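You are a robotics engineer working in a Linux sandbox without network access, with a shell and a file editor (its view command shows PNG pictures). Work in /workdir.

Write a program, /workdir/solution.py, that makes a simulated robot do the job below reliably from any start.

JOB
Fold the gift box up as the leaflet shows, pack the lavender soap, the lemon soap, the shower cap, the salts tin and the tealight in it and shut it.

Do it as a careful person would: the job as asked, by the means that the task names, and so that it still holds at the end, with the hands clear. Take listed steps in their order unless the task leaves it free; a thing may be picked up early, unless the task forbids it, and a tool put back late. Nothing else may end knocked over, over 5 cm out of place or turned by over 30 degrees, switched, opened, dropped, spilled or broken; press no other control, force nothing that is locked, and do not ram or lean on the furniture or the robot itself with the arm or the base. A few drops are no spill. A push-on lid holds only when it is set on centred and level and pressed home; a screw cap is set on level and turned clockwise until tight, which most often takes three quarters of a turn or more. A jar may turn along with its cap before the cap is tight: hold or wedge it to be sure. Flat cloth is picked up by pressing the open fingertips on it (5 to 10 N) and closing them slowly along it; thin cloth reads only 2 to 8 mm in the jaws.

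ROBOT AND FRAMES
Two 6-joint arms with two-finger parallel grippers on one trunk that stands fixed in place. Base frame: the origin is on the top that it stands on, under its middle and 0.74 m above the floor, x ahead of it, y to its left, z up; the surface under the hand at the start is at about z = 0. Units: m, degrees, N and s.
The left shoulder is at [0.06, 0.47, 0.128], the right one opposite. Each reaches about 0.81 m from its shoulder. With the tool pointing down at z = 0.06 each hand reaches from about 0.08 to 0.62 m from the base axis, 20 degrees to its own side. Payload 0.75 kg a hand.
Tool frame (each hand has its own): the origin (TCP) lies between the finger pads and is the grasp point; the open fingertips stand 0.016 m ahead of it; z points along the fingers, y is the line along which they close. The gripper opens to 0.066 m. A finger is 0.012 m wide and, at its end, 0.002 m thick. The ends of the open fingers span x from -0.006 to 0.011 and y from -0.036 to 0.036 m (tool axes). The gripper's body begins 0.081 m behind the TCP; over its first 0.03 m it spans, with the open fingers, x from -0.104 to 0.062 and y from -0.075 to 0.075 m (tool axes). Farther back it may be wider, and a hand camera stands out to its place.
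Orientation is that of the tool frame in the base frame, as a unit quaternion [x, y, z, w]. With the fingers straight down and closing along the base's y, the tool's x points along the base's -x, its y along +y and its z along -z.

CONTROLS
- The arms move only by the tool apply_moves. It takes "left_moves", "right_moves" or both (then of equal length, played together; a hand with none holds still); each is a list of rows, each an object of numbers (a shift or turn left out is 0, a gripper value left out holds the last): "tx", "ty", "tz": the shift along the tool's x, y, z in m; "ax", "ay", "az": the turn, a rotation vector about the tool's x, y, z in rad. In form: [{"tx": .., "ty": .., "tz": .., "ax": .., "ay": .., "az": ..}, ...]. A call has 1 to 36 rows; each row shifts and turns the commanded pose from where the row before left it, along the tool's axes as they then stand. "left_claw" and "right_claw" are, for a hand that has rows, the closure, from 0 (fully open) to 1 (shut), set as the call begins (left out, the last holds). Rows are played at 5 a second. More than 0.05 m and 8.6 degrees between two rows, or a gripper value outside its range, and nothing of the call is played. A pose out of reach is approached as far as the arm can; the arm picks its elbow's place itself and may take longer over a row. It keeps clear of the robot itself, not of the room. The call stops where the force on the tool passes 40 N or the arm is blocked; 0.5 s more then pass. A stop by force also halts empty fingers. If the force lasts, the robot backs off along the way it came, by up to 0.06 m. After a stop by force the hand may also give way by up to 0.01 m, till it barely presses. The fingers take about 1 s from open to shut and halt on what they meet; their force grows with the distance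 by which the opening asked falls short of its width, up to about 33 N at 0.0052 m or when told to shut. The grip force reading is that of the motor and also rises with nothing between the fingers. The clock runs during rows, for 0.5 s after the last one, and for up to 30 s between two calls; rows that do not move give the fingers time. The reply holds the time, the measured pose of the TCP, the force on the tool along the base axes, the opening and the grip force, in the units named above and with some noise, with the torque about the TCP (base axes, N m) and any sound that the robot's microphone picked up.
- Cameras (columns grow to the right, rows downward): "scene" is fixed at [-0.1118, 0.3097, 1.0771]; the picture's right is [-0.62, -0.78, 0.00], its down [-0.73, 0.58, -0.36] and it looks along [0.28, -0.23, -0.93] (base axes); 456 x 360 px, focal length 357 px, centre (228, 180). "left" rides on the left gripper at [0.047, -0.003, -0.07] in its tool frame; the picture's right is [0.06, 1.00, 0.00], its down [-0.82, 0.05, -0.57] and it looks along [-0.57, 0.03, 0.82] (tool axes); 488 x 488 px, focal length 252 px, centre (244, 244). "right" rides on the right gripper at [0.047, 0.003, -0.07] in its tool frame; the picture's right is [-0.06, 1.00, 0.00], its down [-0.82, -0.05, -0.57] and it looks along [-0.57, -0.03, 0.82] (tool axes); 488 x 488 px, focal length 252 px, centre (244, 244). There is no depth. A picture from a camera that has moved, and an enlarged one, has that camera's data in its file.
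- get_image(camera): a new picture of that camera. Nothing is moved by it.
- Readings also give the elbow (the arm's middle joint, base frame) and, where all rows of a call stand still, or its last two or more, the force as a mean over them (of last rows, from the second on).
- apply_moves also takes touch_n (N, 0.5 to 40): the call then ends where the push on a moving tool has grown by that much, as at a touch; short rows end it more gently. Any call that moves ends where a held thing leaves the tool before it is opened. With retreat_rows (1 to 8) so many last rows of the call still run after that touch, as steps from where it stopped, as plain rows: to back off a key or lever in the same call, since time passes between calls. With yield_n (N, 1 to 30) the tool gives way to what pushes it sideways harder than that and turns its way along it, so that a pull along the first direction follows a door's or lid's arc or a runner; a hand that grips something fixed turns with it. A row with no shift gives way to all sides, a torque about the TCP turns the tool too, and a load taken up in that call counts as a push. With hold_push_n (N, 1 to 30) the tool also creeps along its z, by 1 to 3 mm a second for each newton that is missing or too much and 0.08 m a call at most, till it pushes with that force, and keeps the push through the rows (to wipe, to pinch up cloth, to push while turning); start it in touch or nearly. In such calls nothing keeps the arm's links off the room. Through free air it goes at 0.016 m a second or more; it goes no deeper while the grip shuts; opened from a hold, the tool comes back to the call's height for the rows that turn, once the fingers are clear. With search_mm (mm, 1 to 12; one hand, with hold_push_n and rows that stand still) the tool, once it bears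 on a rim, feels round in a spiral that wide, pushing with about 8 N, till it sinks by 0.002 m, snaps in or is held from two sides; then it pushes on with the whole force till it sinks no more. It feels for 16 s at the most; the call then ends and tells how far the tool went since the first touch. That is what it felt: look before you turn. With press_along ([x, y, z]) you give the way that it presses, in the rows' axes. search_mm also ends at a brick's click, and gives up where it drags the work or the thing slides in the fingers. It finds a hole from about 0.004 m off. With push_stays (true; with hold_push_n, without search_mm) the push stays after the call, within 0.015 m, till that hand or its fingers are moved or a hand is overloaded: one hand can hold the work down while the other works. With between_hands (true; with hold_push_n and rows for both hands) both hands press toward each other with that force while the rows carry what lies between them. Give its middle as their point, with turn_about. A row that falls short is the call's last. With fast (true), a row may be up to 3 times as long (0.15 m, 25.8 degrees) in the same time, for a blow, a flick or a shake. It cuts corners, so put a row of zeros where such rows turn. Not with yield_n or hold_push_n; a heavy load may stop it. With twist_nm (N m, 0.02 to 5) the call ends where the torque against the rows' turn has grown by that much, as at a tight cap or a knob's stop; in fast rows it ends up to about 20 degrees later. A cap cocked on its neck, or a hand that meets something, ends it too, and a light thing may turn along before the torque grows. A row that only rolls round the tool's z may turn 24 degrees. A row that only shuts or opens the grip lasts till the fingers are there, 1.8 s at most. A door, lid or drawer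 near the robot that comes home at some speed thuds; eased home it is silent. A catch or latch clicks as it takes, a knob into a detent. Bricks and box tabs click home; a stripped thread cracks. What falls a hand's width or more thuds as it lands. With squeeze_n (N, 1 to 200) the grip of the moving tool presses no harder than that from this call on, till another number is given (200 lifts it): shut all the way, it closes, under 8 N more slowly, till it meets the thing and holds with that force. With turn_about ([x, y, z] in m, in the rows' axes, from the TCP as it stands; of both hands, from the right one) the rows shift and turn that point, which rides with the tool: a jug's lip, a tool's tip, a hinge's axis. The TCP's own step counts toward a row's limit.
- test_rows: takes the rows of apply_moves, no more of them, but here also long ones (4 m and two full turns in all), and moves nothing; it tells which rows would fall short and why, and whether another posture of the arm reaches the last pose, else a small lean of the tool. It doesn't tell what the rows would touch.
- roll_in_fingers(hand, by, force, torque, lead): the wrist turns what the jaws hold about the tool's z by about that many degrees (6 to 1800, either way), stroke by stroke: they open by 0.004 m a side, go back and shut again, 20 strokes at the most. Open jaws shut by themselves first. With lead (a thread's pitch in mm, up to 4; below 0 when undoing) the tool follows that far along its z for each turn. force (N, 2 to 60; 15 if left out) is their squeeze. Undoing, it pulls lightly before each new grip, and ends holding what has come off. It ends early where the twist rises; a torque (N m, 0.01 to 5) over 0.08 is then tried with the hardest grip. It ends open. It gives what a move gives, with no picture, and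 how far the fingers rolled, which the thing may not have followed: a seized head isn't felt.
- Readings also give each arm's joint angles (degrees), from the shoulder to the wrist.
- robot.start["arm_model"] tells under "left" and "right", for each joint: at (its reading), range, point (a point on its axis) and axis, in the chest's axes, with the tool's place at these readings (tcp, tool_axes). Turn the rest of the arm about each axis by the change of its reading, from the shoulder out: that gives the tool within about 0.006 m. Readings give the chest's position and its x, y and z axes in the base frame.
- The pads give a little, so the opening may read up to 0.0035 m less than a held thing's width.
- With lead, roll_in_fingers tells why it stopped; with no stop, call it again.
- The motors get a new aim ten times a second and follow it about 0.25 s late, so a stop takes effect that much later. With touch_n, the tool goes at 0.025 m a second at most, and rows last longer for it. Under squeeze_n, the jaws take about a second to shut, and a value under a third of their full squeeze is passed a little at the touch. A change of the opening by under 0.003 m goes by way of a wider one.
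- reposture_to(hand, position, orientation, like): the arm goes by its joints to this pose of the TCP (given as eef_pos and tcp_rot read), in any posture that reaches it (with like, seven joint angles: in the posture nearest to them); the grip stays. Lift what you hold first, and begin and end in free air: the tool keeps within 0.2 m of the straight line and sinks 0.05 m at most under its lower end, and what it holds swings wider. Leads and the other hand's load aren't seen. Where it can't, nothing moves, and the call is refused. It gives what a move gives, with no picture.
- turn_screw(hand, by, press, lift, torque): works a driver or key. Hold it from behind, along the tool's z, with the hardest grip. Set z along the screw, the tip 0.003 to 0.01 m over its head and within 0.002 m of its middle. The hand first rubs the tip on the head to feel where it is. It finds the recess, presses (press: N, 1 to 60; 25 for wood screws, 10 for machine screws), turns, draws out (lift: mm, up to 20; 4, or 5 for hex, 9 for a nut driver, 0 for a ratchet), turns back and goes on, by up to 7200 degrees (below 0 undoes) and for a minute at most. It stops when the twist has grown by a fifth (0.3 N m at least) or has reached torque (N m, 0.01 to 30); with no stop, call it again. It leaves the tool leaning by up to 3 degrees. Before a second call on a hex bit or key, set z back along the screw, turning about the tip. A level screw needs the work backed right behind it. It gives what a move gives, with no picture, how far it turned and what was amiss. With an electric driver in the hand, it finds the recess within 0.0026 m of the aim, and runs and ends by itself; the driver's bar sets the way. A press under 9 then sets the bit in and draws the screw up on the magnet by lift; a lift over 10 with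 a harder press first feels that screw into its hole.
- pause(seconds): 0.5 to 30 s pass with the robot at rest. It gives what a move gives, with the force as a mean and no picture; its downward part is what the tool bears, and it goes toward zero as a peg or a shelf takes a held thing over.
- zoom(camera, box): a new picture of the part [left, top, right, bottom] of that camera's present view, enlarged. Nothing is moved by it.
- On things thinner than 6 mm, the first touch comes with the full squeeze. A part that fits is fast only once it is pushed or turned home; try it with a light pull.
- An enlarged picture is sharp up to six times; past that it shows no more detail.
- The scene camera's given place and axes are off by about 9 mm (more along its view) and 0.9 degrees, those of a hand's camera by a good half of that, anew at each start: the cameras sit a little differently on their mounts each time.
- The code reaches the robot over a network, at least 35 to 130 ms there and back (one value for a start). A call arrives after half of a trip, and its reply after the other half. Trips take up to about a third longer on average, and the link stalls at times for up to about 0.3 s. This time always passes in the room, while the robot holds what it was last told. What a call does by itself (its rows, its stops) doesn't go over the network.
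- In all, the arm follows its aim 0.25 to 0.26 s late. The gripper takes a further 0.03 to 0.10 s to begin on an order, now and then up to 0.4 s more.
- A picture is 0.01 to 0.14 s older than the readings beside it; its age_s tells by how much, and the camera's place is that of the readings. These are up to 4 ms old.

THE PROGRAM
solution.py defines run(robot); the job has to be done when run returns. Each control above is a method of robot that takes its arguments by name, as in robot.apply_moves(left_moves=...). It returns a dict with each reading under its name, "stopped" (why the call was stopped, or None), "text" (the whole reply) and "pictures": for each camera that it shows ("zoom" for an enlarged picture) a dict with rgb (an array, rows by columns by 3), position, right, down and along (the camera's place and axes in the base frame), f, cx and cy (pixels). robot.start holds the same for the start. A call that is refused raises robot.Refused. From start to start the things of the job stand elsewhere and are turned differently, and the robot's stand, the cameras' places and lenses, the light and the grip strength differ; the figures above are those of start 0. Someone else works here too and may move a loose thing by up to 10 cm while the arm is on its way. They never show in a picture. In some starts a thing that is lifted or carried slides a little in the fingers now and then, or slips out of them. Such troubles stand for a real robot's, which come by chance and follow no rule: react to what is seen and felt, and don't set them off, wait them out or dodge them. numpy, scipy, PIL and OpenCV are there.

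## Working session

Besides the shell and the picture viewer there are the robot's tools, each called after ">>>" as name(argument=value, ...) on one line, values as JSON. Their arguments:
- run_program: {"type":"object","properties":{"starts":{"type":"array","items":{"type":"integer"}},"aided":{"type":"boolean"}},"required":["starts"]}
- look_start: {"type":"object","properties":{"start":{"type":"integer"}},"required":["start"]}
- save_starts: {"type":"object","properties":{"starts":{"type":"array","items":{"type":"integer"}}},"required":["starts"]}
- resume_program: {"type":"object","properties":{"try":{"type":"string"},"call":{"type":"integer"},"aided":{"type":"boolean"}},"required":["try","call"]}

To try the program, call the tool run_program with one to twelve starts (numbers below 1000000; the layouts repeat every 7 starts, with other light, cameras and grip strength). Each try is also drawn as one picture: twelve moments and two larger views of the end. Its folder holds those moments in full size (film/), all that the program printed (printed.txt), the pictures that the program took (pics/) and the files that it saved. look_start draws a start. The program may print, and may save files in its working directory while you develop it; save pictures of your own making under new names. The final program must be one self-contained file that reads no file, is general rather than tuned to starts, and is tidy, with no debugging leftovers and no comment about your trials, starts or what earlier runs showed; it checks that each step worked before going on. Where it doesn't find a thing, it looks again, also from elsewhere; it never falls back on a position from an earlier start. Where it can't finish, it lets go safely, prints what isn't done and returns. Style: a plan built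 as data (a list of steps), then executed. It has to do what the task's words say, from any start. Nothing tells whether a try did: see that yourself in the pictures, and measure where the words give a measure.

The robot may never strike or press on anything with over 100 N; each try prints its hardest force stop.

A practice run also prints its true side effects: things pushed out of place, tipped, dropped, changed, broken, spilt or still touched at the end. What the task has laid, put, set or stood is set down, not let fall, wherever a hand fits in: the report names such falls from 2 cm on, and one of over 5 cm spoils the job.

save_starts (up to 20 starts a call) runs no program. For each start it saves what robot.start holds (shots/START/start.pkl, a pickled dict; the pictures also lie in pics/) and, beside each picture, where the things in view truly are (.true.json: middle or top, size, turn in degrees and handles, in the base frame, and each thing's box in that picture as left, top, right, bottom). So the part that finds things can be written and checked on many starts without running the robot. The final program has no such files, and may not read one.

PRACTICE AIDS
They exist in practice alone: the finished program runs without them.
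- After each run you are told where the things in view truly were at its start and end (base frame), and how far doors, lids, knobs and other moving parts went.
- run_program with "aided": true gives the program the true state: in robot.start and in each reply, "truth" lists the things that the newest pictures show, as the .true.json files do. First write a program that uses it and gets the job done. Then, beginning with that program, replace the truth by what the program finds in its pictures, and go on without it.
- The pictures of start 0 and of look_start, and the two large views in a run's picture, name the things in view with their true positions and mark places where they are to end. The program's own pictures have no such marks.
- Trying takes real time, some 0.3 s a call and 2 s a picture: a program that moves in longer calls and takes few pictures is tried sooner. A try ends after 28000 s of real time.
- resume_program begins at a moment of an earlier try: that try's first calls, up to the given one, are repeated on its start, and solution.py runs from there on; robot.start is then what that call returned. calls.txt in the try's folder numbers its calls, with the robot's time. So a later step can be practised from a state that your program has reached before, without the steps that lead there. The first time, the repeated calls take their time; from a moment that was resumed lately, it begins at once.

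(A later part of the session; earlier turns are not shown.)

```bash
cd /workdir; cat src/ops.py src/plan.py src/dev.py
```

```text
# ---------------------------------------------------------------- folding
class Team:
    """One hand works on the card while the other pins it; poses and forces are given in the box frame."""

    def __init__(self, cell, hand, work, hold):
        self.cell, self.hand, self.holder, self.work, self.hold = cell, hand, OTHER[hand], work, hold

    def engage(self, width):
        cell, box = self.cell, self.cell.box
        cell.bring({self.hand: (box @ raised(self.work.keys[0], 0.035), width),
                    self.holder: (box @ raised(self.hold.keys[0], 0.035), 0)})
        cell.confirm(self.hand, box)
        cell.press({self.holder: cell.box @ self.hold.keys[0]})

    def lead(self, path, push=NONE, brace=None, claw=None, **limits):
        cell, R = self.cell, self.cell.box[:3, :3]
        paths, pushes = {self.hand: [cell.box @ T for T in path]}, {self.hand: R @ push}
        if brace is not None:
            paths[self.holder], pushes[self.holder] = [cell.arms[self.holder].aim], R @ brace - (14 + 1.5 * np.linalg.norm(brace)) * Z
        cell.play(paths, pushes, None if claw is None else {self.hand: claw}, **limits)

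    def place(self):
        return np.linalg.inv(self.cell.box) @ self.cell.arms[self.hand].pose

    @contextlib.contextmanager
    def pinching(self, force):
        self.cell.jaws(self.hand, 0, squeeze_n=force)
        try:
            yield
        finally:
            self.cell.jaws(self.hand, NARROW)

    def look(self, **expected):
        self.cell.expect(**expected)
        self.cell.look(self.hand)


def meet_edge(team, lever, force):
    """Set the outer fingertip on the table, and let it glide up to a flap's cut edge."""
    team.lead([lever.rim(0, 0.007, height) for height in (0.014, 0.008, 0.004, 0.0015, 0)], -3 * Z)
    away = (team.place()[:3, 3] - lever.rim(0)[:3, 3]) @ lever.out
    team.lead([lever.rim(0, share * away) for share in (1, 1, 0.75, 0.5, 0.25, 0)], -7 * lever.out - 4 * Z, 4 * lever.out)
    team.lead([lever.rim(0)], -force * lever.out - 2 * Z)


def nudge(team, lever, force):
    """Lift a flat flap a little by friction on its cut edge; its crease then keeps it just off the table."""
    arm = team.cell.arms[team.hand]
    meet_edge(team, lever, force)
    low = arm.pose[2, 3]
    for height in (0.003, 0.004, 0.005, 0.0065):
        team.lead([lever.rim(0, 0, height)], -force * lever.out)
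        if arm.pose[2, 3] - low > 0.002:
            break
    team.lead([lever.rim(0, 0, height)], -0.4 * force * lever.out)
    team.lead([lever.rim(0, more, height) for more in (0.004, 0.011)])


def scuff(team, lever, hinges, top=40):
    """Open a flat flap so far that it stays open by enough for a fingertip to fit under it."""
    cell = team.cell
    for force in (7, 8, 6, 9, 7):
        nudge(team, lever, force)
        meet_edge(team, lever, 10)
        team.lead([lever.rim(a, tilt=12) for a in top * vec(0.12, 0.3, 0.5, 0.75, 1, 1, 1, 1, 1)], -9 * lever.out)
        team.look(**{name: (top / len(hinges), 20) for name in hinges})
        lifted = sum(cell.angles[name] for name in hinges) > 22
        team.lead([lever.rim(top, 0.012, tilt=12), lever.rim(25, 0.014)], brace=NONE)
        if lifted:
            return
    raise Trouble("the flap does not come up")


def bite(team, lever):
    """Get the outer fingertip under a flap that stands a little open."""
    team.lead([lever.rim(0, more, height) for more, height in ((0.011, 0.008), (0.007, 0.002), (0.002, 0.001), (-0.004, 0.001))],
              -3 * lever.out, NONE, OPEN)


def fold_flap(team, fold):
    """Fold a flap over far enough that it springs back to where it is wanted."""
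    cell, lever, name, top = team.cell, team.work.lever, fold.name, fold.top
    if cell.angles[name] < 45:
        if cell.angles[name] < 6:
            scuff(team, lever, [name])
        bite(team, lever)
        team.lead([lever.face(a, OPEN) for a in (13, 26, 39, 52, 65)], -3 * lever.out)
    else:
        team.lead([lever.face(a, OPEN) for a in (30, 42, 54, 65)], -2 * lever.out, NONE)
    team.lead([lever.face(65, width) for width in np.linspace(OPEN, NARROW, 4)[1:]], -2 * lever.out, claw=NARROW)
    team.lead([lever.face(a) for a in np.linspace(65, top, 9)[1:]], -2 * lever.out)
    cell.wait(fold.dwell)
    back = min(fold.rest[0] - 3, 80)
    team.lead([lever.face(a) for a in np.linspace(top, back, 6)[1:]] + [raised(lever.face(back - 10), 0.035)])
    team.look(**{name: (np.mean(fold.rest), 15)})


def tuck_ear(team, fold):
    """Take an ear by its upper edge and turn it in far enough that it springs back to square."""
    cell, roll, name = team.cell, team.work.roll, fold.name
    start = max(cell.angles[name], -15)
    top = fold.top if start < 90 else 70

    def swing(a, b):
        return [ear_pose(name, angle, roll) for angle in np.linspace(a, b, int(abs(b - a) / 8) + 2)[1:]]
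    grip = ear_pose(name, start, roll, cell.angles["side" + name[-1]])
    team.lead(blend(team.place(), raised(grip, 0.035)) + [raised(grip, height) for height in (0.024, 0.012, 0)])
    with team.pinching(200):
        team.lead(swing(start, top))
        cell.wait(fold.dwell)
        team.lead(swing(top, 88))
    team.lead([raised(ear_pose(name, 88, roll), height) for height in (0.02, 0.04)])
    team.look(**{name: (85, 12)})


def crease_back(team, fold):
    """Lift the lid by a wing, so that it is the back wall's crease that bends, and let it down again."""
    cell, side, roll = team.cell, team.work.side, team.work.roll
    team.lead([raised(wing_pose(side, 0, roll), height) for height in (0.035, 0.024, 0.012, 0)])
    with team.pinching(20):
        team.lead([wing_pose(side, a, roll) for a in np.linspace(3, fold.top, 10)], brace=NONE)
        cell.wait(fold.dwell)
        team.lead([wing_pose(side, a, roll) for a in np.linspace(fold.top, 25, 6)[1:]])
    team.lead([pose(vec(0, -0.2, 1) * height) @ wing_pose(side, 25, roll) for height in (0.02, 0.04, 0.06)])
    team.look(back=(18, 10), lid=(1, 4))


def stand_front(team):
    """Stand the front wall up, with the fingerpad for a ramp, and break the first crease of the wall top."""
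    cell, edge, wall = team.cell, team.work.lever, team.work.wall
    scuff(team, edge, ["inner", "top"], 36)
    team.lead(wall.through(OPEN, (124, 10, 15), (120, 3, 25), (113, 1.5, 25), (106, 1.5, 25)), -1.5 * wall.out)
    team.lead(wall.through(OPEN, (103, 15, 25), (97, 28, 25), (88, 42, 25), (74, 55, 25)), -2 * wall.out)
    team.lead(wall.through(OPEN, (55, 64, 24), (36, 72, 21), (18, 77, 18), (1, 78, 15)), -wall.out)
    team.lead(wall.through(OPEN, (-7, 77, 15), (-14, 74, 15), (-20, 68, 15), (-23, 60, 15), (-24, 53, 15)), -3 * wall.out - 3 * Z, 3 * wall.out)
    cell.wait(4)
    team.lead(wall.through(OPEN, (-20, 68, 15), (0, 80, 15), (30, 85, 15), (60, 105, 15), (95, 108, 20)), brace=NONE)
    team.look(front=(50, 15), top=(48, 6), inner=(8, 6))


def roll_front(team):
    """With one finger outside the front wall, lead the inner wall over with the other, and pinch its tabs home."""
    cell, wall = team.cell, team.work.wall
    team.lead(wall.through(0.045, (95, 108, 20), (110, 80, 26), (105, 52, 26)), claw=0.045)
    team.lead(wall.through(0.045, (88, 52, 26), (70, 52, 26), (55, 49, 26), (40, 46, 26)), brace=NONE)
    team.lead(wall.through(0.045, (30, 43, 26), (20, 41, 26), (10, 41, 26), (2, 41, 26)))
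    team.lead(wall.through(0.04, (2, 41, 20), (2, 41, 12), (2, 41, 5)), claw=0.04)
    team.lead(wall.through(0.035, (2, 34, 0)), claw=0.035)
    team.lead(wall.through(0.03, (2, 26, 0), (2, 18, 0), (2, 8, 0)), claw=0.03)
    team.lead(wall.through(0.018, (2, 8, 0)), claw=0.018)
    clicks = cell.clicks
    team.lead(wall.through(0, *[(-2, 8, 0)] * 4), claw=0, squeeze_n=200)
    for _ in range(6):
        if cell.clicks >= clicks + 2:
            break
        team.lead(wall.through(0, *[(-2, 8, tilt) for tilt in (4, 8, 4, 0, -4, -8, -4, 0) * 2]))
    team.lead(wall.through(0, *[(-2, 9, 0)] * 3), claw=NARROW)
    team.lead(wall.through(0, (-2, 30, 0), (-2, 55, 0), (-2, 80, 0)))
    if cell.clicks > clicks:
        team.look(front=(89, 5), top=(81, 3), inner=(99, 3))
    else:
        team.look(front=(70, 18), top=(55, 6), inner=(85, 25))


def fold_front(team, fold):
    if team.cell.angles["front"] < 25:
        stand_front(team)
    roll_front(team)


def shut_lid(team, fold):
    """Swing back wall and lid over; the helping hand holds the box down at first, and then guides the flap in."""
    cell, way, press = team.cell, team.work, team.hold.keys[0]
    start = cell.angles["back"] + cell.angles["lid"]

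    def swing(a, b):
        return [lid_pose(way, angle) for angle in np.linspace(a, b, int((b - a) / 7) + 2)[1:]]

    def guide(*path):
        cell.play({team.holder: [cell.box @ T for T in path]})
    approach = (0.048, 0.02), (0.044, 0), (0.04, -0.018), (0.02, -0.018), (0.004, -0.016), (0, -0.008), (0, 0)
    team.lead([lid_pose(way, start, *offset) for offset in approach], brace=NONE)
    team.lead(swing(start, 105))
    guide(pose((0, -0.025, 0.055)) @ press, guide_wait(press))
    for a, b in ((105, 135), (135, 155)):
        team.lead(swing(a, b))
        cell.arms[team.hand].learn()
        cell.belief.blur(BOX, (0.006, 0.006, 2))
        cell.expect(back=(88, 4), lid=(b - 90, 9))
        cell.look(team.holder)
    team.lead([lid_pose(way, 155)])
    guide(*[guide_pose(press, 155, flap) for flap in (45, 60, 72, 84, 94, 104)])
    cell.play({team.hand: [cell.box @ lid_pose(way, a) for a in (158, 161, 164, 167)],
               team.holder: [cell.box @ guide_pose(press, a, 104) for a in (158, 161, 164, 167)]})
    team.lead([lid_pose(way, 170)])
    guide(pose((0, -0.02, 0.008)) @ guide_pose(press, 167, 104), guide_wait(press))
    team.lead([lid_pose(way, a) for a in (174, 178, fold.top)], -5 * Z)
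    cell.wait(fold.dwell)
    team.lead([raised(lid_pose(way, fold.top), height) for height in (0.005, 0.02, 0.05, 0.08)])
    cell.expect(back=(88, 5), lid=(85, 15), flap=(87, 3))
    cell.look(team.holder)


# ---------------------------------------------------------------- the plan
class Fold(collections.namedtuple("Fold", "name top dwell rest")):
    """A crease, how far it is bent and for how many seconds, and between which angles it has to come to rest."""

    def done(self, cell):
        return self.rest[0] < cell.angles[self.name] < self.rest[1]

    def check(self, cell, upset):
        if upset:
            cell.belief.blur(FOLDS[HINGES.index(self.name)], 45)
        cell.measure(self.name)


class Load(collections.namedtuple("Load", "name")):
    """An item that has to lie in the box."""

    def done(self, cell):
        return cell.items[self.name].pose is not None and cell.holds(cell.items[self.name])

    def check(self, cell, upset):
        pass


def both(name, *settings):
    return [Fold(name + side, *settings) for side in "+-"]


Step = collections.namedtuple("Step", "title job action parts")
PLAN = [
    Step("fold both sides up", flap_job, fold_flap, both("side", 158, 11, (81, 100))),
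    Step("turn the four ears in", ear_job, tuck_ear, both("front ear", 152, 3, (70, 98)) + both("back ear", 165, 6, (70, 102))),
    Step("stand the front wall up and roll it over", front_job, fold_front, [Fold("front", 90, 0, (82, 100))]),
    Step("fold the lid's wings and flap up", flap_job, fold_flap, both("wing", 160, 7, (86, 110)) + [Fold("flap", 98, 4, (50, 85))]),
    Step("pack the five items", Packing, pack, [Load(row[0]) for row in ITEMS]),
    Step("raise the back wall", back_job, crease_back, [Fold("back", 60, 3, (10, 100))]),
    Step("shut the lid", lid_job, shut_lid, [Fold("lid", 182, 8, (86, 105))]),
]
RETRIES = 6


def perform(cell, step):
    """Do the parts of a step in the handiest order, till each is seen to be done."""
    for _ in range(len(step.parts) + RETRIES):
        part = None
        try:
            cell.review()
            part, hands = stage(cell, {part: step.job(cell, part) for part in step.parts if not part.done(cell)})
            step.action(hands, part)
            part.check(cell, False)
        except Trouble as trouble:
            print("%s: %s" % (step.title, trouble))
            cell.back_off()
            if part:
                part.check(cell, True)
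        if all(part.done(cell) for part in step.parts):
            return
    raise Trouble("it did not work in %d more tries" % RETRIES)


def run(robot):
    cell, steps = Cell(robot), list(PLAN)
    try:
        cell.survey()
        while steps:
            perform(cell, steps[0])
            steps.pop(0)
        print("The box is folded, packed and shut.")
    except (Trouble, robot.Refused) as trouble:
        print("Stopped (%s). Not done: %s." % (trouble, "; ".join(step.title for step in steps)))
    with contextlib.suppress(Trouble, robot.Refused):
        cell.back_off()
        cell.rest()


import pickle, time, json, os, traceback
np.set_printoptions(precision=4,suppress=True,linewidth=160)
def say(*a):
    with open('log.txt','a') as f: f.write(' '.join(map(str,a))+'\n')
print=lambda *a,_p=print:(_p(*a),say('!!!',*a))
def r1(v,k=1000,d=1): return ' '.join('%g'%x for x in np.round(np.asarray(v)*k,d)+0)
class Counter:
    def __init__(s,robot,n=0): s.r=robot; s.n=n; s.start=robot.start; s.Refused=robot.Refused; s.truth={}; s.pics=0; s.fresh={}
    def __getattr__(s,k):
        def f(**kw):
            out=getattr(s.r,k)(**kw); s.n+=1
            if k=='get_image':
                s.fresh={x['name']:x for x in out.get('truth') or []}; s.truth.update(s.fresh)
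                pickle.dump((kw['camera'],out['pictures'][kw['camera']],s.fresh),open('pic%d.pkl'%s.n,'wb'))
            return out
        return f
def hinge_truth(T):
    seen={}
    for k,x in T.items():
        if k.startswith('gift box ') and 'now' in x:
            k=k[9:].replace('lid ','').replace('wall top','top').replace(' wall','')
            seen[k[6:]+'+' if k.startswith('right') else k[5:]+'-' if k.startswith('left') else k]=x['now']
    return seen
Base=Cell
def load(robot,run,n):
    c=Cell(robot); d=pickle.load(open('/workdir/runs/%s/st%d.pkl'%(run,n),'rb')); c.__dict__.update(d); c.robot.n=n
    c.ground,c.free=pickle.load(open('/workdir/runs/%s/ground.pkl'%run,'rb')); c.ground=Ground(*c.ground); c.keep()
    c.belief=Belief.__new__(Belief); c.belief.__dict__.update(d['belief'])
    for k in ('arms','items'):
        cls=Arm if k=='arms' else Item
        for name,v in d[k].items(): o=cls.__new__(cls); o.__dict__.update(v); getattr(c,k)[name]=o
    return c
_G=Ground.__init__
def _g(s,table,height): _G(s,table,height); s.maps=(table,height)
Ground.__init__=_g
class Cell(Base):
    def __init__(s,robot): Base.__init__(s,Counter(robot)); s.t0=time.time()
    def keep(s): pickle.dump((s.ground.maps,s.free),open('ground.pkl','wb'))
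    def save(s,tag=''):
        d=dict(arms={h:a.__dict__ for h,a in s.arms.items()},items={h:a.__dict__ for h,a in s.items.items()},belief=s.belief.__dict__,box=s.box,angles=s.angles,clicks=s.clicks)
        pickle.dump(d,open('st%d.pkl'%s.robot.n,'wb'))
    def survey(s):
        Base.survey(s); s.keep(); s.save(); say('SURVEY',s.robot.n,'cpu%.0f'%time.process_time(),s.boxerr(),*[s.itemerr(i) for i in s.items.values()])
    def boxerr(s):
        t=s.robot.fresh.get('gift box'); out='box %s %.0f'%(r1(s.box[:2,3],d=0),yaw_of(s.box))
        if t: out+=' e(%s %.1f)'%(r1(s.box[:2,3]-t['centre'][:2],d=0),(yaw_of(s.box)-t['yaw']+180)%360-180)+(' TILT %s'%t['tilt'] if t.get('tilt',0)>1.5 else '')
        return out
    def itemerr(s,i):
        t=s.robot.truth.get(i.name)
        if i.pose is None or not t: return i.name[:3]+('?' if i.pose is None else '')
        return '%s(%s %.0f)'%(i.name[:3],r1(i.pose[:3,3]+i.size[2]/2*Z-t['centre'],d=0),0 if i.round else (yaw_of(i.pose)-t['yaw']+90)%180-90)
    def play(s,paths,push=None,*a,**k):
        q0={h:s.arms[h].q for h in paths}
        try: Base.play(s,paths,push,*a,**k)
        finally:
            for h in paths:
                A=s.arms[h]; T=A.pose; B=s.box[:3,:3].T
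                say(' ',s.robot.n,h[0],'t%.0f'%s.reply['t'],'at',r1(apply(np.linalg.inv(s.box),apply(T,TIP*Z)),d=0),'err',r1(B@(T-paths[h][-1])[:3,3]),'F',r1(B@A.force,1,0),'w%.1f'%(A.width*1000),s.reply['stopped'] or '','CLICK'*s.reply['text'].count('click'),'THUD'*s.reply['text'].count('thud'),'REACH'*('out of reach' in s.reply['text']))
                if not A.push.any() and not s.reply['stopped']:
                    with open('track.txt','a') as f: f.write(json.dumps([h,s.robot.n,A.q.tolist(),A.goal.tolist(),ik(h,A.command).tolist(),A.bias.tolist(),q0[h].tolist(),ik(h,paths[h][max(-2,-len(paths[h]))]).tolist(),A.offset.tolist(),len(paths[h]),float(T[2,3])])+'\n')
            s.save()
    def wait(s,t): Base.wait(s,t); s.save()
    def look(s,cam,seek=False):
        old=dict(s.angles); t=time.process_time(); n=s.robot.n; s.save(); v=Base.look(s,cam,seek); T=hinge_truth(s.robot.fresh)
        say(' *',s.robot.n,cam,'x%d'%(s.robot.n-n),'%.2f'%LAST[0],s.boxerr(),*['%s=%.0f~%.0f(%s)'%(k,a,s.doubt(k),T.get(k,'')) for k,a in s.angles.items() if abs(a-old.get(k,0))>3 or abs(a-T.get(k,a))>5],'%.0fs'%(time.process_time()-t))
        s.save(); return v
    def sees(s,item,view,spread):
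        ok=Base.sees(s,item,view,spread); say(' * sees',ok,'%.2f'%LAST[1],s.itemerr(item)); return ok
    def search(s,item):
        say('SEARCH',item.name,s.itemerr(item)); Base.search(s,item); say('  found %.2f'%LAST[1],s.itemerr(item))
    def slid(s,box): say('SLIDE to',r1(box[:2,3],d=0),round(yaw_of(box))); Base.slid(s,box)
LAST=[0,0]
def _wrap(owner,name,after):
    f=owner[name] if isinstance(owner,dict) else getattr(owner,name)
    def g(*a,**k):
        out=f(*a,**k); after(out,*a); return out
    owner.__setitem__(name,g) if isinstance(owner,dict) else setattr(owner,name,g)
_wrap(Belief,'after',lambda o,*a:LAST.__setitem__(0,o[2]))
_wrap(globals(),'fit_item',lambda o,*a:LAST.__setitem__(1,o[1]))
_wrap(globals(),'seek_item',lambda o,*a:LAST.__setitem__(1,o[1]))
_wrap(globals(),'stage',lambda o,c,j:say('PART',o[0].name,c.robot.n,'t%.0f'%c.reply['t'],'real%.0f'%(time.time()-c.t0),getattr(o[1],'hand',''),c.boxerr()))
_wrap(globals(),'choose_grasp',lambda o,c,i,*a:say('GRASP',i.name,o[0],'to',r1(o[3][:2,3],d=0)))
_pull=pull
def pull(c,i): say('PULL',i.name,r1(i.pose[:2,3],d=0)); _pull(c,i); say('  pulled',r1(i.pose[:2,3],d=0))
_wrap(Fold,'check',lambda o,f,c,u:say('RESULT',f.name,'%.1f~%.1f'%(c.angles[f.name],c.doubt(f.name)),hinge_truth(c.robot.truth).get(f.name),'OK' if f.done(c) else 'NOT DONE'))
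_perform=perform
def perform(c,step): say('STEP',step.title,c.robot.n); c.save(); _perform(c,step)
_run=run
def run(robot):
    try: _run(robot)
    except Exception as e: say(traceback.format_exc()); print('CRASH',repr(e))
def resume(robot,run,n,first,last=99):
    c=load(robot,run,n)
    try:
        for step in PLAN[first:last]: perform(c,step)
    except Exception as e: say(traceback.format_exc()); print('CRASH',repr(e))
```

```bash
cd /workdir; cat src/view.py src/belief.py
```

```text
# ---------------------------------------------------------------- pictures
def ramp(values, low, high):
    return np.clip((values - low) / (high - low), 0, 1)


def disc(size):
    return cv2.getStructuringElement(cv2.MORPH_ELLIPSE, (size, size))


def sample(image, uv):
    """Values of a picture at these places; 0 outside."""
    flat_uv = np.float32(uv - 0.5).reshape(-1, 2)
    padded = np.resize(flat_uv, (len(flat_uv) // 1000 + 1, 1000, 2))
    values = cv2.remap(image, padded, None, cv2.INTER_LINEAR).reshape((-1,) + image.shape[2:])
    return values[:len(flat_uv)].reshape(uv.shape[:-1] + image.shape[2:])


def camera_pose(picture):
    return pose(picture["position"], Rotation.from_matrix(np.c_[picture["right"], picture["down"], picture["along"]]).as_matrix())


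class View:
    """A picture with its colours sorted: teal is the card, and where it is dark the robot hides what lies behind."""

    def __init__(self, camera, picture, q=None):
        self.camera, self.q, self.pose = camera, q, camera_pose(picture)
        self.f, self.centre = picture["f"], vec(picture["cx"], picture["cy"])
        rgb = cv2.GaussianBlur(np.float32(picture["rgb"]), (0, 0), 0.6)
        plain = (rgb.min(2) > 0.72 * rgb.max(2)) & (rgb.min(2) > 90) & (rgb.max(2) < 252)
        white = np.median(rgb[plain], 0) if plain.sum() > 3000 else np.ones(3)
        self.rgb = rgb * np.float32(white.mean() / white)
        self.hsv = cv2.cvtColor(self.rgb / 255, cv2.COLOR_RGB2HSV)
        red, green, blue = np.moveaxis(self.rgb, 2, 0)
        self.tint = green - red - np.maximum(blue - 1.15 * green, 0)
        self.teal = ramp(self.tint / (green + red + 20), 0.08, 0.24)
        dark = np.uint8((self.rgb.max(2) < (62 if camera in SIGN else 85)) & (self.teal < 0.5))
        self.clear = np.float32(1 - cv2.dilate(cv2.morphologyEx(dark, cv2.MORPH_OPEN, disc(7)), disc(5)))

    def hide_fingers(self, tool, width):
        """Leave out what the camera's own gripper hides."""
        for s in (1, -1):
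            outline = vec((0.02, 0.017, -0.022), (0.011, -0.001, 0.017), (-0.002, -0.0015, 0.017), (-0.03, 0.006, -0.064))
            uv = self.project(apply(tool, (outline + width / 2 * Y) * (1, s, 1)))
            corners = np.r_[uv, [(uv[-1, 0], 2000), (2000 * s, 2000), (2000 * s, uv[0, 1])]]
            cv2.fillPoly(self.clear, [np.int32(corners)], 0)

    def hide(self, balls):
        """Leave out what lies behind these balls."""
        depths = (balls[:, :3] - self.pose[:3, 3]) @ self.pose[:3, 2]
        ahead = depths > 0.05
        for uv, radius in zip(self.project(balls[ahead, :3]), self.f * balls[ahead, 3] / depths[ahead]):
            cv2.circle(self.clear, np.int32(uv).tolist(), int(radius) + 1, 0, -1)

    def project(self, points):
        local = (points - self.pose[:3, 3]) @ self.pose[:3, :3]
        return np.clip(self.centre + self.f * local[..., :2] / np.maximum(local[..., 2:], 1e-4), -9000, 9000)

    def rays(self, uv):
        return np.concatenate([(uv - self.centre) / self.f, np.ones(uv.shape[:-1] + (1,))], -1) @ self.pose[:3, :3].T

    def pixels(self, step):
        rows, columns = self.clear.shape
        return np.mgrid[step / 2:columns:step, step / 2:rows:step].reshape(2, -1).T

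    def normals(self, points, directions):
        """Where edges through these points lie in the picture, and the directions square to them."""
        uv = self.project(points)
        along = self.project(points + 1e-4 * directions) - uv
        return uv, along[:, ::-1] * (1, -1) / (np.linalg.norm(along, axis=1)[:, None] + 1e-9)

    def leverage(self, points, normals):
        """How far each edge moves along its normal in the picture, for each part of a twist of its point."""
        local = (points - self.pose[:3, 3]) @ self.pose[:3, :3]
        slope = np.c_[normals, -(normals * local[:, :2]).sum(1) / local[:, 2]] * (self.f / local[:, 2:])
        slope = slope @ self.pose[:3, :3].T
        return np.c_[np.cross(points, slope), slope]


STEPS = np.arange(-44, 44.1, 1.0)


def find_steps(tint, inner, clear, uv, normals, reach):
    """How far along each normal a region ends, and whether it was found to end within reach."""
    steps = STEPS[np.abs(STEPS) <= reach.max(initial=0) + 4]
    line = uv[:, None] + steps[:, None] * normals[:, None]
    tint, inner, clear = (sample(image, line) for image in (tint, inner, clear))
    fall = tint[:, 2:-4] - tint[:, 4:-2], tint[:, 1:-5] - tint[:, 3:-3], tint[:, 3:-3] - tint[:, 5:-1]
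    drop = np.maximum(inner[:, :-6], inner[:, 1:-5]) - np.minimum(inner[:, 4:-2], inner[:, 5:-1])
    far = np.abs(steps[3:-3]) / (reach[:, None] + 1)
    valid = (drop > 0.45) & (fall[0] > fall[1]) & (fall[0] >= fall[2]) & (fall[0] > 6) & (clear[:, :-6] * clear[:, 6:] > 0.9)
    best = np.argmax(valid * (far < 1) * (1.5 - far) * drop, 1)
    here, before, after = (a[np.arange(len(uv)), best] for a in fall)
    found = (valid & (far < 1)).any(1)
    return steps[3:-3][best] + 0.5 * (after - before) / np.maximum(2 * here - before - after, 1e-3) * found, found


# ---------------------------------------------------------------- how the card looks
def make_faces():
    """For each plate the planes that bound it, and which of them are printed teal rather than cut."""
    planes, printed = np.zeros((len(PLATES), 9, 4), "f4"), np.ones((len(PLATES), 9), bool)
    planes[:] = (0, 0, -1, 0)
    planes[:, 0] = (0, 0, 1, -CARD)
    for k, (_, outline) in enumerate(PLATES):
        for j, (a, b, normal) in enumerate(sides(outline), 2):
            planes[k, j] = (*normal, 0, -normal @ a)
            printed[k, j] = any(inside(other, (a + b) / 2 + 0.0005 * normal) for _, other in PLATES)
    return planes, printed


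PLANES, PRINTED = make_faces()
OWNER = np.array([NAMES.index(name) for name, _ in PLATES])
RIMS = np.array([(OWNER[k], x, y, z, dx, dy, 0) for k, (_, outline) in enumerate(PLATES)
                 for x, y, dx, dy in along_sides(outline, 0.007) for z in (0, CARD)])


def lineage(name):
    return [name] + lineage(PANELS[name][0]) if name else []


MOVED_BY = np.array([[hinge in lineage(name) for hinge in HINGES] for name in NAMES])


def cast(places, origin, rays):
    """For each ray, how far it goes till it meets the card, and whether it meets a teal face."""
    planes = (PLANES @ np.linalg.inv(places[OWNER])).astype("f4")
    height, rate = planes @ np.float32([*origin, 1]), planes[..., :3] @ np.float32(rays.T)
    way = -height[..., None] / np.where(np.abs(rate) < 1e-9, np.float32(1e-9), rate)
    entries = np.where(rate < 0, way, np.float32(0))
    entry = entries.max(1)
    entry[(entry >= np.where(rate < 0, np.float32(9), way).min(1)) | (entry == 0)] = np.inf
    plate, each = entry.argmin(0), np.arange(len(rays))
    distance = entry[plate, each]
    return distance, PRINTED[plate, entries[plate, :, each].argmax(1)] & np.isfinite(distance)


def rim_points(places, rims):
    T = places[rims[:, 0].astype(int)]
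    return np.einsum("nij,nj->ni", T[:, :3, :3], rims[:, 1:4]) + T[:, :3, 3], np.einsum("nij,nj->ni", T[:, :3, :3], rims[:, 4:])


def visible_rims(view, places):
    """The pieces of the card's edges where teal ends in this view, turned so that their normals point away from it."""
    uv, normals = view.normals(*rim_points(places, RIMS))
    seen = np.flatnonzero(sample(view.clear, uv + vec(-3.5, 3.5)[:, None, None] * normals).min(0) > 0.9)
    probes = uv[seen] + vec(-1, 1, -2.6, 2.6)[:, None, None] * normals[seen]
    distance, teal = (a.reshape(4, -1) for a in cast(places, view.pose[:3, 3], view.rays(probes).reshape(-1, 3)))
    own = (rim_points(places, RIMS[seen])[0] - view.pose[:3, 3]) @ view.pose[:3, 2]
    good = (teal[0] != teal[1]) & (teal[:2] == teal[2:]).all(0) & (distance.min(0) > own - 0.02)
    rims = RIMS[seen[good]]
    rims[teal[1, good], 4:] *= -1
    return rims


# ---------------------------------------------------------------- what is believed, and how surely
BOX, FOLDS = np.arange(3), 3 + np.arange(len(HINGES))
MOUNT = {camera: 17 + 6 * k + np.arange(6) for k, camera in enumerate(("left", "right", "scene"))}
OFFSET = {hand: 35 + 12 * k + np.arange(6) for k, hand in enumerate(SIGN)}
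SWAY = {hand: OFFSET[hand] + 6 for hand in SIGN}
SWAYING = vec(0.06, 0.12, 0.12, 0.15, 0.2, 0.2)


def twists(points, axes):
    """The twists of turns by one degree about these axes."""
    return np.radians(np.c_[axes, np.cross(points, axes)])


def shifts(directions):
    return np.c_[0 * directions, directions]


def finger_edges(width):
    """Points on the fingertips' outline as a hand's camera sees it, in the tool frame, and their directions."""
    lines = [((0.0087, 0.0004, 0), -X, (0.002, 0.008, 5)), ((-0.0013, 0.0004, 0), vec(-0.341, 0.09, -1), (0.003, 0.035, 10)),
             ((0.0087, 0.0021, 0), vec(-0.203, -0.431, 1), (-0.003, -0.028, 10))]
    edges = np.array([(vec(0, width / 2, 0.0156) + corner + t * way, way) for corner, way, span in lines for t in np.linspace(*span)])
    return np.r_[edges[:, 0], edges[:, 0] * (1, -1, 1)], np.r_[-edges[:, 1], edges[:, 1] * (1, -1, 1)]


class Belief:
    """A Kalman filter over the box's pose, the folds, the cameras' mounts and the errors of the joints."""

    def __init__(self, start):
        self.x, spread = np.zeros(59), np.zeros(59)
        spread[BOX], spread[FOLDS], spread[MOUNT["scene"]] = (0.03, 0.03, 4), 0.1, [0.008, 0.008, 0.014] + [0.9] * 3
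        self.mounts, self.last = {}, {}
        for hand in SIGN:
            spread[MOUNT[hand]], spread[OFFSET[hand]], spread[SWAY[hand]] = [0.004, 0.004, 0.006] + [0.35] * 3, (1.3, 0.7, 0.7, 3, 1.6, 2.5), SWAYING
            tool = pose(start[hand + "_eef_pos"], Rotation.from_quat(start[hand + "_tcp_rot"]).as_matrix())
            self.mounts[hand], self.last[hand] = np.linalg.inv(tool) @ camera_pose(start["pictures"][hand]), ik(hand, tool)
        self.P = np.diag(spread ** 2)

    def view(self, camera, picture):
        view = View(camera, picture)
        view.given = view.pose
        if camera in SIGN:
            view.q = ik(camera, view.given @ np.linalg.inv(self.mounts[camera]))
        self.aim(view, self.x)
        return view

    def tool(self, view, x):
        return fk(view.camera, view.q + x[OFFSET[view.camera]] + x[SWAY[view.camera]])

    def aim(self, view, x):
        """Put a view's camera where it truly is; returns what moves it, and by which twists."""
        mount, hand = x[MOUNT[view.camera]], view.camera
        place, index, moves = view.given, MOUNT[view.camera], np.zeros((0, 6))
        if hand in SIGN:
            points, axes, tool = chain(hand, view.q + x[OFFSET[hand]] + x[SWAY[hand]])
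            place, index = tool @ self.mounts[hand], np.r_[index, OFFSET[hand], SWAY[hand]]
            moves = np.tile(twists(points, axes), (2, 1))
        view.pose = place @ pose(mount[:3], expm(np.radians(mount[3:])))
        return index, np.r_[shifts(place[:3, :3].T), twists(view.pose[:3, 3], place[:3, :3].T), moves]

    def set(self, index, mean, spread):
        """Forget what was believed of some values."""
        self.P[index], self.P[:, index] = 0, 0
        self.x[index], self.P[index, index] = mean, np.square(spread)

    def blur(self, index, spread):
        self.P[index, index] += np.square(spread)

    def move(self, hand, q):
        """The part of the joints' errors that depends on the posture fades as the arm moves on."""
        kept, index = 0.95 * np.exp(-np.linalg.norm(q - self.last[hand]) / 40), SWAY[hand]
        self.x[index] *= kept
        self.P[index] *= kept
        self.P[:, index] *= kept
        self.blur(index, SWAYING * np.sqrt(1 - kept ** 2))
        self.last[hand] = q

    def places(self, x):
        return flat(*x[BOX]) @ np.array(list(frames(dict(zip(HINGES, x[FOLDS]))).values()))

    def edges(self, view, x, rims):
        """Where pieces of the card's edges lie in a view, their normals, and how each value moves them."""
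        places = self.places(x)
        index, moves = self.aim(view, x)
        points, directions = rim_points(places, rims)
        uv, normals = view.normals(points, directions)
        leverage = view.leverage(points, normals)
        pivots, axes = rim_points(places, CREASES)
        J = np.zeros((len(uv), len(x)))
        J[:, BOX] = leverage @ np.r_[shifts(np.array([X, Y])), twists(places[0, :3, 3], Z[None])].T
        J[:, FOLDS] = leverage @ twists(pivots, axes).T * MOVED_BY[rims[:, 0].astype(int)]
        J[:, index] = -leverage @ moves.T
        return uv, normals, J

    def solve(self, x, J, misses, noise, scale):
        """The values that best fit misses measured at x, with little heed to those beyond scale; and their covariance."""
        known, step = np.linalg.inv(self.P), 0 * x
        for _ in range(4):
            weights = 1 / noise ** 2 / (1 + ((misses - J @ step) / scale) ** 2) ** 2
            information = known + (J.T * weights) @ J
            step = np.linalg.solve(information, J.T @ (weights * misses) + known @ (self.x - x))
            scale = np.maximum(0.7 * scale, 1.2)
        return x + step, np.linalg.inv(information)

    def settle(self, view, x, P, rounds):
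        """Fit the card's edges to a view, beginning at x and seeking as far as P suggests."""
        for k, share in enumerate(rounds):
            if k % 2 == 0:
                self.aim(view, x)
                rims = visible_rims(view, self.places(x))
            uv, normals, J = self.edges(view, x, rims)
            reach = np.clip(share * np.sqrt(((J @ P) * J).sum(1)), 2.5, 40)
            misses, found = find_steps(view.tint, view.teal, view.clear, uv, normals, reach)
            noise = np.hypot(0.4, 0.0004 * np.linalg.norm(J[:, MOUNT[view.camera][:3]], axis=1)) * max(1, found.sum() / 25) ** 0.5
            x, fitted = self.solve(x, J[found], misses[found], noise[found], reach[found])
        return x, fitted

    def sight_fingers(self, views, width):
        """Find a hand camera's place on the gripper from the outline of the open fingertips."""
        view, index = copy.copy(views[0]), MOUNT[views[0].camera]
        light = np.max([v.rgb.max(2) for v in views], 0)
        points, directions = finger_edges(width)
        x = self.x
        for reach in (30, 20, 10, 5, 3, 3):
            moves = self.aim(view, x)[1][:6]
            tool = self.tool(view, x)
            uv, normals = view.normals(apply(tool, points), directions @ tool[:3, :3].T)
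            misses, found = find_steps(-light, ramp(light, 115, 70), 1 + 0 * light, uv, normals, np.full(len(uv), reach))
            J = np.zeros((len(uv), len(x)))
            J[:, index] = -view.leverage(apply(tool, points), normals) @ moves.T
            x, P = self.solve(x, J[found], misses[found], 0.8, reach)
        if found.mean() > 0.7:
            self.x, self.P = x, P
        return found.mean()

    def judge(self, view, x):
        """How well values explain a view: as a score, as the number of edges that fit, and of those that should."""
        self.aim(view, x)
        places = self.places(x)
        uv, normals, J = self.edges(view, x, visible_rims(view, places))
        reach = 1.5 + 0.0007 * np.linalg.norm(J[:, MOUNT[view.camera][:3]], axis=1)
        misses, found = find_steps(view.tint, view.teal, view.clear, uv, normals, reach)
        pixels = view.pixels(11 if view.camera in SIGN else 7)
        teal = cast(places, view.pose[:3, 3], view.rays(pixels))[1]
        agreement = (sample(view.clear, pixels) * (2 * sample(view.teal, pixels) - 1)) @ teal
        surprise = (x - self.x) @ np.linalg.solve(self.P, x - self.x)
        return 1.4 * found.sum() - 0.4 * len(found) + agreement - surprise, found.sum(), len(found)

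    def fit(self, view, chance, seek):
        """The best of several fits to a view, from guesses spread as widely as the doubt; with its judgement."""
        doubt, start = np.sqrt(np.diag(self.P)), self.x.copy()
        guesses = list(chance.multivariate_normal(self.x, self.P, 2)) + [self.x]
        if seek:
            self.aim(view, start)
            start[BOX] = seek_box([view], dict(zip(HINGES, start[FOLDS])), start[BOX], 2.5 * doubt[BOX] + (0.03, 0.03, 6), chance)
            guesses.append(start)
        for j in FOLDS[doubt[FOLDS] > 7]:
            steps = np.linspace(0, 2 * doubt[j], int(doubt[j] / 8) + 2)[1:]
            guesses += [start + step * self.P[j] / self.P[j, j] for step in np.r_[steps, -steps] if -25 < start[j] + step < 175]
        narrow = np.ones(len(start))
        narrow[FOLDS], narrow[BOX] = 7 / doubt[FOLDS], (0.012, 0.012, 4) / doubt[BOX]
        P = self.P * np.outer(*[np.minimum(narrow, 1)] * 2)
        fits = [self.settle(view, x, P, (2.2, 1.4, 0.8, 0.4))[0] for x in guesses]
        x = max(fits, key=lambda x: self.judge(view, x)[0])
        x, P = self.settle(view, x, P, (0.6, 0.3, 0.1, 0))
        return x, P, self.judge(view, x)

    def after(self, views, chance, seek=False):
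        """The belief after these views, its score, and the share of the edges that were found where it puts them."""
        new, total = copy.deepcopy(self), np.zeros(3)
        for view in views:
            if view.camera in SIGN:
                new.move(view.camera, view.q)
            x, P, verdict = new.fit(view, chance, seek)
            total += verdict
            if verdict[1] > 0.5 * verdict[2] + 2:
                new.x, new.P = x, P
        return new, total[0], total[1] / (total[2] + 5)


CREASES = np.array([(NAMES.index(name), *PANELS[name][1], CARD / 2, *PANELS[name][2], 0) for name in HINGES])
```

```bash
cd /workdir; cat src/cell.py; cat sum.sh; cat tmp/vis.py
```

```text
# ---------------------------------------------------------------- the robot with its eyes
# Places of the left hand, the heading of its camera, and its lean, from which the table is looked over.
OUTLOOKS = [((0.32, 0.29, 0.315), 180, -14), ((0.22, 0.24, 0.32), -90, 0),
            ((0.15, 0.22, 0.32), 0, 0), ((0.29, 0.13, 0.315), 90, -10)]
POST = np.array([(0, 0, z, 0.05 if z < 0.07 else 0.03) for z in np.arange(0.02, 1, 0.02)])
FEET = np.array([(*xy, 0, plate) for xy, plate, _ in STANDS])


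class Cell(Motion):
    """Keeps track of the box, its folds and the items."""

    def __init__(self, robot):
        super().__init__(robot)
        self.belief, self.free = Belief(robot.start), None
        self.items = {row[0]: Item(*row) for row in ITEMS}

    def shoot(self, camera):
        view = self.belief.view(camera, self.robot.get_image(camera=camera)["pictures"][camera])
        view.screens = np.concatenate([POST] + [arm.balls for hand, arm in self.arms.items() if hand != camera])
        view.width = self.arms[camera].width if camera in SIGN else 0
        return view

    def screened(self, view):
        """A view as it is now believed to have been taken, without what the robot hides in it."""
        self.belief.aim(view, self.belief.x)
        view.hide(view.screens)
        if view.camera in SIGN:
            view.hide_fingers(self.belief.tool(view, self.belief.x), view.width)
        return view

    def adopt(self, belief):
        box = flat(*belief.x[BOX])
        for item in self.placed():
            if self.holds(item):
                item.pose = box @ np.linalg.inv(self.box) @ item.pose
        self.belief, self.box, self.angles = belief, box, dict(zip(HINGES, belief.x[FOLDS]))
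        for hand, arm in self.arms.items():
            arm.offset = belief.x[OFFSET[hand]] + belief.x[SWAY[hand]]

    def look_round(self, swing=0):
        """Views of the table from both hands and from above."""
        views = []
        for k, (place, heading, lean) in enumerate(OUTLOOKS):
            for hand, s in SIGN.items():
                way = turn(2, -s * (heading - swing)) @ X
                self.travel(hand, aim(vec(*place) * (1, -s, 1), leaning(way, lean), np.cross(Z, way), NONE), OPEN)
                views.append(self.shoot(hand))
            if k % 2 == 0:
                views.append(self.shoot("scene"))
        self.rest()
        return [self.shoot("scene")] + views

    def survey(self):
        """Find the blank, and by it the errors of cameras and joints; then the table, the items and all else."""
        unknown = np.min([np.linalg.norm(GRID - SHOULDER[hand][:2], axis=-1) for hand in SIGN], 0) > 0.22
        for arm in self.arms.values():
            unknown &= np.linalg.norm(GRID - arm.pose[:2, 3], axis=-1) > 0.08
        self.ground, views = Ground(unknown, np.where(unknown, 0.24, -1.0)), []
        for swing in (0, 20):
            views += self.look_round(swing)
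            if self.find_blank(views):
                break
        else:
            raise Trouble("the blank is not to be found")
        views, middle = [self.screened(view) for view in views], self.box[:2, 3]
        table = map_table(views, middle)
        known = stamp(with_radii(apply(self.box, card_points(self.angles)), 0), 0.02) | stamp(FEET, 0)
        self.free = table & ~stamp(FEET, 0)
        for item in self.items.values():
            if item.hue is None:
                self.free &= depth(map_things(views, table, known, middle) < 0.055) > 0.02
            if self.find(item, views, self.free):
                known |= stamp(item.balls, 0.025)
        self.ground = Ground(table, map_things(views, table, known, middle))

    def find_blank(self, views):
        for hand in SIGN:
            self.belief.sight_fingers([view for view in views if view.camera == hand], self.arms[hand].width)
        guesses = []
        for heading in (0, 90, 180, 270):
            belief = copy.deepcopy(self.belief)
            belief.x[BOX] = seek_box(views[:1], {}, vec(0.2, 0, heading), vec(0.35, 0.45, 45), self.chance)
            guesses.append(belief.after(views[:1], self.chance))
        belief, _, found = max(guesses, key=lambda guess: guess[1])[0].after(views[1:], self.chance, True)
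        if found > 0.7:
            self.adopt(belief)
        return found > 0.7

    def expect(self, **folds):
        """Tell what some folds have become: a likely angle and a spread for each."""
        for name, (angle, spread) in folds.items():
            self.belief.set(FOLDS[HINGES.index(name)], angle, spread)

    def doubt(self, name):
        k = FOLDS[HINGES.index(name)]
        return np.sqrt(self.belief.P[k, k])

    def measure(self, *names):
        """Look with one camera after the other, and then from the resting pose, till these folds are known well."""
        for k, camera in enumerate(("scene", *SIGN, "scene")):
            if max(map(self.doubt, names)) < 3.5:
                return
            if k == 3:
                self.rest()
            self.look(camera)

    def slid(self, box):
        """Tell that the box is being slid to this pose."""
        step = np.r_[(box - self.box)[:2, 3], yaw_of(np.linalg.inv(self.box) @ box)]
        self.belief.x[BOX] += 0.85 * step
        self.belief.blur(BOX, 0.2 * np.abs(step) + (0.004, 0.004, 2))
        self.adopt(self.belief)

    def look(self, camera, seek=False):
        """Bring what is believed of the box up to date; where the view does not bear it out, seek the box anew."""
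        self.belief.blur(BOX, (0.002, 0.002, 0.7))
        self.belief.blur(FOLDS, np.where(np.abs(self.belief.x[FOLDS]) > 4, 1.5, 0.2))
        views = [self.screened(self.shoot(camera))]
        belief, score, found = self.belief.after(views, self.chance, seek)
        if found < 0.7 and camera in SIGN:
            views.insert(0, self.screened(self.shoot("scene")))
            belief, score, found = self.belief.after(views, self.chance, seek)
        if found < 0.7:
            self.belief.blur(BOX, (0.04, 0.04, 10))
            anew = self.belief.after(views, self.chance, True)
            if anew[1] > score + 25:
                belief, score, found = anew
        self.adopt(belief)
        return self.screened(views[-1])

    def confirm(self, hand, box):
        """Before a hand goes down: make sure that the box still lies where the move was planned for."""
        self.look(hand)
        if not close_to(box, self.box, 0.02, 6):
            raise Moved("the box has moved")

    def find(self, item, views, allowed):
        """Seek an item on the allowed cells; tell whether it was found."""
        others = self.item_balls(item)
        found, quality = seek_item(views, item, allowed & ~stamp(others, 0), self.chance)
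        if quality > item.sure:
            item.pose = found
        return quality > item.sure

    def sees(self, item, view, spread):
        """Whether a view shows an item about where it is believed to be; if so its pose is put right."""
        found, quality = fit_item([view], item, item.pose, spread, self.chance)
        if quality > item.sure:
            item.pose = found
        return quality > item.sure

    def search(self, item):
        """Look for an item that is not where it was: near by from where the hands are, then all over the table."""
        if item.pose is not None:
            views = [self.screened(self.shoot(camera)) for camera in ("scene", *SIGN)]
            if self.find(item, views, self.free & stamp(item.balls, 0.1)):
                return
        for swing in (0, 20):
            if self.find(item, [self.screened(view) for view in self.look_round(swing)], self.free):
                return
        raise Trouble("the %s is not to be found" % item.name)

    def spot(self, hand, item):
        """Make sure of an item's place with the camera of a hand that is over it."""
        if not self.sees(item, self.look(hand), (0.018, 0.018, 20, 0)):
            self.search(item)

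    def grasp_seen(self, hand, item, grasp):
        """How an item sits in the fingers now."""
        view = self.look(hand)
        item.pose = self.arms[hand].pose @ np.linalg.inv(grasp)
        self.sees(item, view, (0.012, 0, 0, 0.005))
        return np.linalg.inv(item.pose) @ self.arms[hand].pose

    def review(self):
        """Check from above that the box and the loose items lie where they are believed to."""
        view = self.look("scene")
        for item in self.items.values():
            if item.pose is None:
                self.search(item)
            elif not self.holds(item) and in_sight(view, item, apply(self.box, card_points(self.angles))):
                if fit_item([view], item, item.pose, (0.015, 0.015, 20, 0), self.chance)[1] < 0.5 * item.sure:
                    self.search(item)
# summary of the newest run (or run $1)
r=${1:-$(ls runs | tail -1 | cut -d_ -f1)}
for d in runs/${r}_*; do echo "== $d $(grep PART $d/log.txt | tail -1 | cut -d' ' -f2-7) slides $(grep -c SLIDE $d/log.txt) grasps $(grep -c GRASP $d/log.txt) search $(grep -c SEARCH $d/log.txt)"
grep -e RESULT -e '!!!' $d/log.txt | sed 's/RESULT //;s/~[0-9.]*//;s/ OK//;s/ear/e/' | cut -c1-110 | uniq -c | sed 's/^ *1 //;s/^ *//' | tr '\n' '|'; echo; done
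import os; os.environ['OPENBLAS_NUM_THREADS']='1'
import pickle,sys,json,time,glob
sys.path.insert(0,'/workdir/tmp'); from mont import mont
for n in ('kin','body','card','item','ground','view','belief','find'):
    f=f'/workdir/src/{n}.py'
    if os.path.exists(f): exec(compile(open(f).read(),f,'exec'))
np.set_printoptions(precision=2,suppress=True,linewidth=170)
def overlay(B,view,x,rgb):
    im=np.ascontiguousarray(rgb[...,::-1]); B.aim(view,x)
    uv,n,J=B.edges(view,x,visible_rims(view,B.places(x)))
    m,f=find_steps(view.tint,view.teal,view.clear,uv,n,np.full(len(uv),2.5))
    for u,o in zip(uv,f): cv2.circle(im,tuple(np.int32((u-.5)*16)),20,(0,255,255) if o else (0,0,255),-1,cv2.LINE_AA,4)
    return im
def survey_data(n): return pickle.load(open(f'/workdir/runs/077_start{n}/survey.pkl','rb'))
def truth_of(d):
    T={}
    for r in d['log']:
        for t in r['truth']: T[t['name']]=t
    return T
def calibrated(n):
    f=f'/workdir/tmp/cal{n}.pkl'; d=survey_data(n); T=truth_of(d); B=Belief(d['start']); t=T['gift box']; B.set(BOX,vec(*t['centre'][:2],t['yaw']),(.02,.02,2))
    ch=np.random.default_rng(0); V=[B.view(r['cam'],r['pic']) for r in d['log']]
    if os.path.exists(f): B.x,B.P=pickle.load(open(f,'rb'))
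    else:
        for h in SIGN: B.sight_fingers([v for v in V if v.camera==h],.0658)
        for v in V:
            if v.camera in SIGN: B.move(v.camera,v.q)
            B.x,B.P,j=B.fit(v,ch)
        pickle.dump((B.x,B.P),open(f,'wb'))
    for v,r in zip(V,d['log']):
        B.aim(v,B.x); v.arms=r['q']
        if v.camera in SIGN: v.hide_fingers(B.tool(v,B.x),.0658)
    return d,T,B,V
STARTS=(0,1,2,3,4,5,6,7,10,16)
```

```bash
cd /workdir; sh sum.sh 080; ls runs/080_start3 | grep -v -e '^st' -e '^pic[0-9]' ; ls runs/080_start3/film
```

```text
== runs/080_start0 back ear+ 188 t442 real483 left slides 3 grasps 0 search 0
side- 84.1 84.3|!!! fold both sides up: stopped in row 7 (left hand): the force on the tool passed its limit at 43 N (the read|side+ 0.7 0.1 NOT DONE|side+ 78.7 92.2 NOT DONE|side+ 93.4 93.0|back e- 88.9 87.8|front e- 87.5 87.1|front e+ 93.3 -34.5|!!! turn the four es in: a pose was out of reach|!!! Stopped (a pose was out of reach). Not done: turn the four es in; stand the front wall up and roll it over|
== runs/080_start1 front ear- 236 t471 real528 right slides 1 grasps 1 search 0
side+ 88.2 88.8|side- 89.3 89.3|front e+ 94.3 -14.8|back e+ 85.0 -18.5|!!! turn the four es in: stopped in row 7 (right hand): the force on the tool passed its limit at 45 N (the re|front e- -17.1 -16.2 NOT DONE|!!! turn the four es in: a pose was out of reach|front e- -17.6 -16.6 NOT DONE|!!! turn the four es in: a pose was out of reach|front e- -17.7 -16.6 NOT DONE|!!! turn the four es in: a pose was out of reach|front e- -17.6 -16.6 NOT DONE|!!! turn the four es in: a pose was out of reach|front e- -17.7 -16.6 NOT DONE|!!! turn the four es in: a pose was out of reach|front e- -17.6 -16.6 NOT DONE|!!! turn the four es in: a pose was out of reach|front e- -17.7 -16.7 NOT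 DONE|!!! turn the four es in: a pose was out of reach|front e- -17.7 -16.7 NOT DONE|!!! Stopped (it did not work in 6 more tries). Not done: turn the four es in; stand the front wall up and roll|
== runs/080_start2 lid 555 t1167 real1237 right box slides 7 grasps 12 search 0
side+ 90.9 91.7|side- 83.4 83.7|front e- 87.4 87.2|back e- 88.0 88.3|front e+ 94.3 -30.3|back e+ 85.2 -77.5|front e+ 93.9 -30.2|front 95.2 89.5|!!! fold the lid's wings and flap up: the box has moved|wing+ 94.4 95.1|wing- 93.3 93.0|flap 55.7 53.8|back 19.8 21.7|lid 108.4 0.2 NOT DONE|6 !!! shut the lid: there is no room for the fingers|!!! Stopped (it did not work in 6 more tries). Not done: shut the lid.|
== runs/080_start3 lid 618 t1266 real1205 left box slides 4 grasps 9 search 8
side+ 87.1 87.7|side- 89.1 89.9|back e- 85.0 -24.2|front e- 92.9 -24.3|front e+ 87.3 87.6|back e+ 57.0 56.4 NOT DONE|back e+ 87.9 87.7|!!! stand the front wall up and roll it over: stopped in row 6 (right hand): the force on the tool passed its |front 1.3 0.9 NOT DONE|front 94.6 89.5|flap 55.9 54.3|wing+ 93.1 93.1|wing- 90.9 88.8|!!! pack the five items: the lavender soap does not stay put|back 16.9 19.5|lid 55.5 61.7 NOT DONE|6 !!! shut the lid: there is no room for the fingers|!!! Stopped (it did not work in 6 more tries). Not done: shut the lid.|
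== runs/080_start4 lid 422 t915 real883 left box slides 3 grasps 8 search 0
side+ 86.3 87.0|side- 90.5 88.1|front e+ 87.1 87.2|back e+ 88.0 87.9|front e- 86.4 87.0|back e- 89.1 89.1|front 90.5 89.5|flap 56.4 54.8|wing+ 87.3 87.5|wing- 97.8 95.9|back 19.8 0.0|lid 92.3 4.4|!!! The box is folded, packed and shut.|
== runs/080_start5 front 406 t848 real857 left box slides 4 grasps 6 search 0
side- 84.2 83.4|!!! fold both sides up: stopped in row 12 (left hand): the force on the tool passed its limit at 40 N (the rea|side+ 87.3 76.1|front e- 87.2 87.1|front e+ 88.4 87.7|back e- 88.1 87.8|back e+ 85.0 -83.2|front 49.9 52.2 NOT DONE|!!! stand the front wall up and roll it over: stopped in row 4 (left hand): the force on the tool passed its l|front 49.5 52.4 NOT DONE|!!! stand the front wall up and roll it over: stopped in row 4 (left hand): the force on the tool passed its l|front 48.8 52.5 NOT DONE|!!! stand the front wall up and roll it over: stopped in row 4 (left hand): the force on the tool passed its l|front 49.2 52.5 NOT DONE|!!! stand the front wall up and roll it over: stopped in row 4 (left hand): the force on the tool passed its l|front 49.5 52.5 NOT DONE|!!! stand the front wall up and roll it over: stopped in row 4 (left hand): the force on the tool passed its l|front 49.4 52.5 NOT DONE|!!! stand the front wall up and roll it over: stopped in row 4 (left hand): the force on the tool passed its l|front 49.1 52.6 NOT DONE|!!! Stopped (it did not work in 6 more tries). Not done: stand the front wall up and roll it over; fold the li|
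== runs/080_start6 side- 143 t341 real357 right box slides 0 grasps 0 search 0
side+ 86.6 87.0|!!! fold both sides up: a pose was out of reach|side- 106.9 92.7 NOT DONE|side- 109.0 94.8 NOT DONE|side- 100.5 94.8 NOT DONE|side- 104.9 94.8 NOT DONE|side- 105.1 94.8 NOT DONE|side- 104.7 94.8 NOT DONE|!!! Stopped (it did not work in 6 more tries). Not done: fold both sides up; turn the four es in; stand the fr|
calls.txt
film
film.png
ground.pkl
log.txt
pics
printed.txt
solution.py
track.txt
00_0s.png
01_231s.png
02_495s.png
03_893s.png
04_977s.png
05_1025s.png
06_1091s.png
07_1133s.png
08_1168s.png
09_1261s.png
10_1304s.png
11_1317s.png
```

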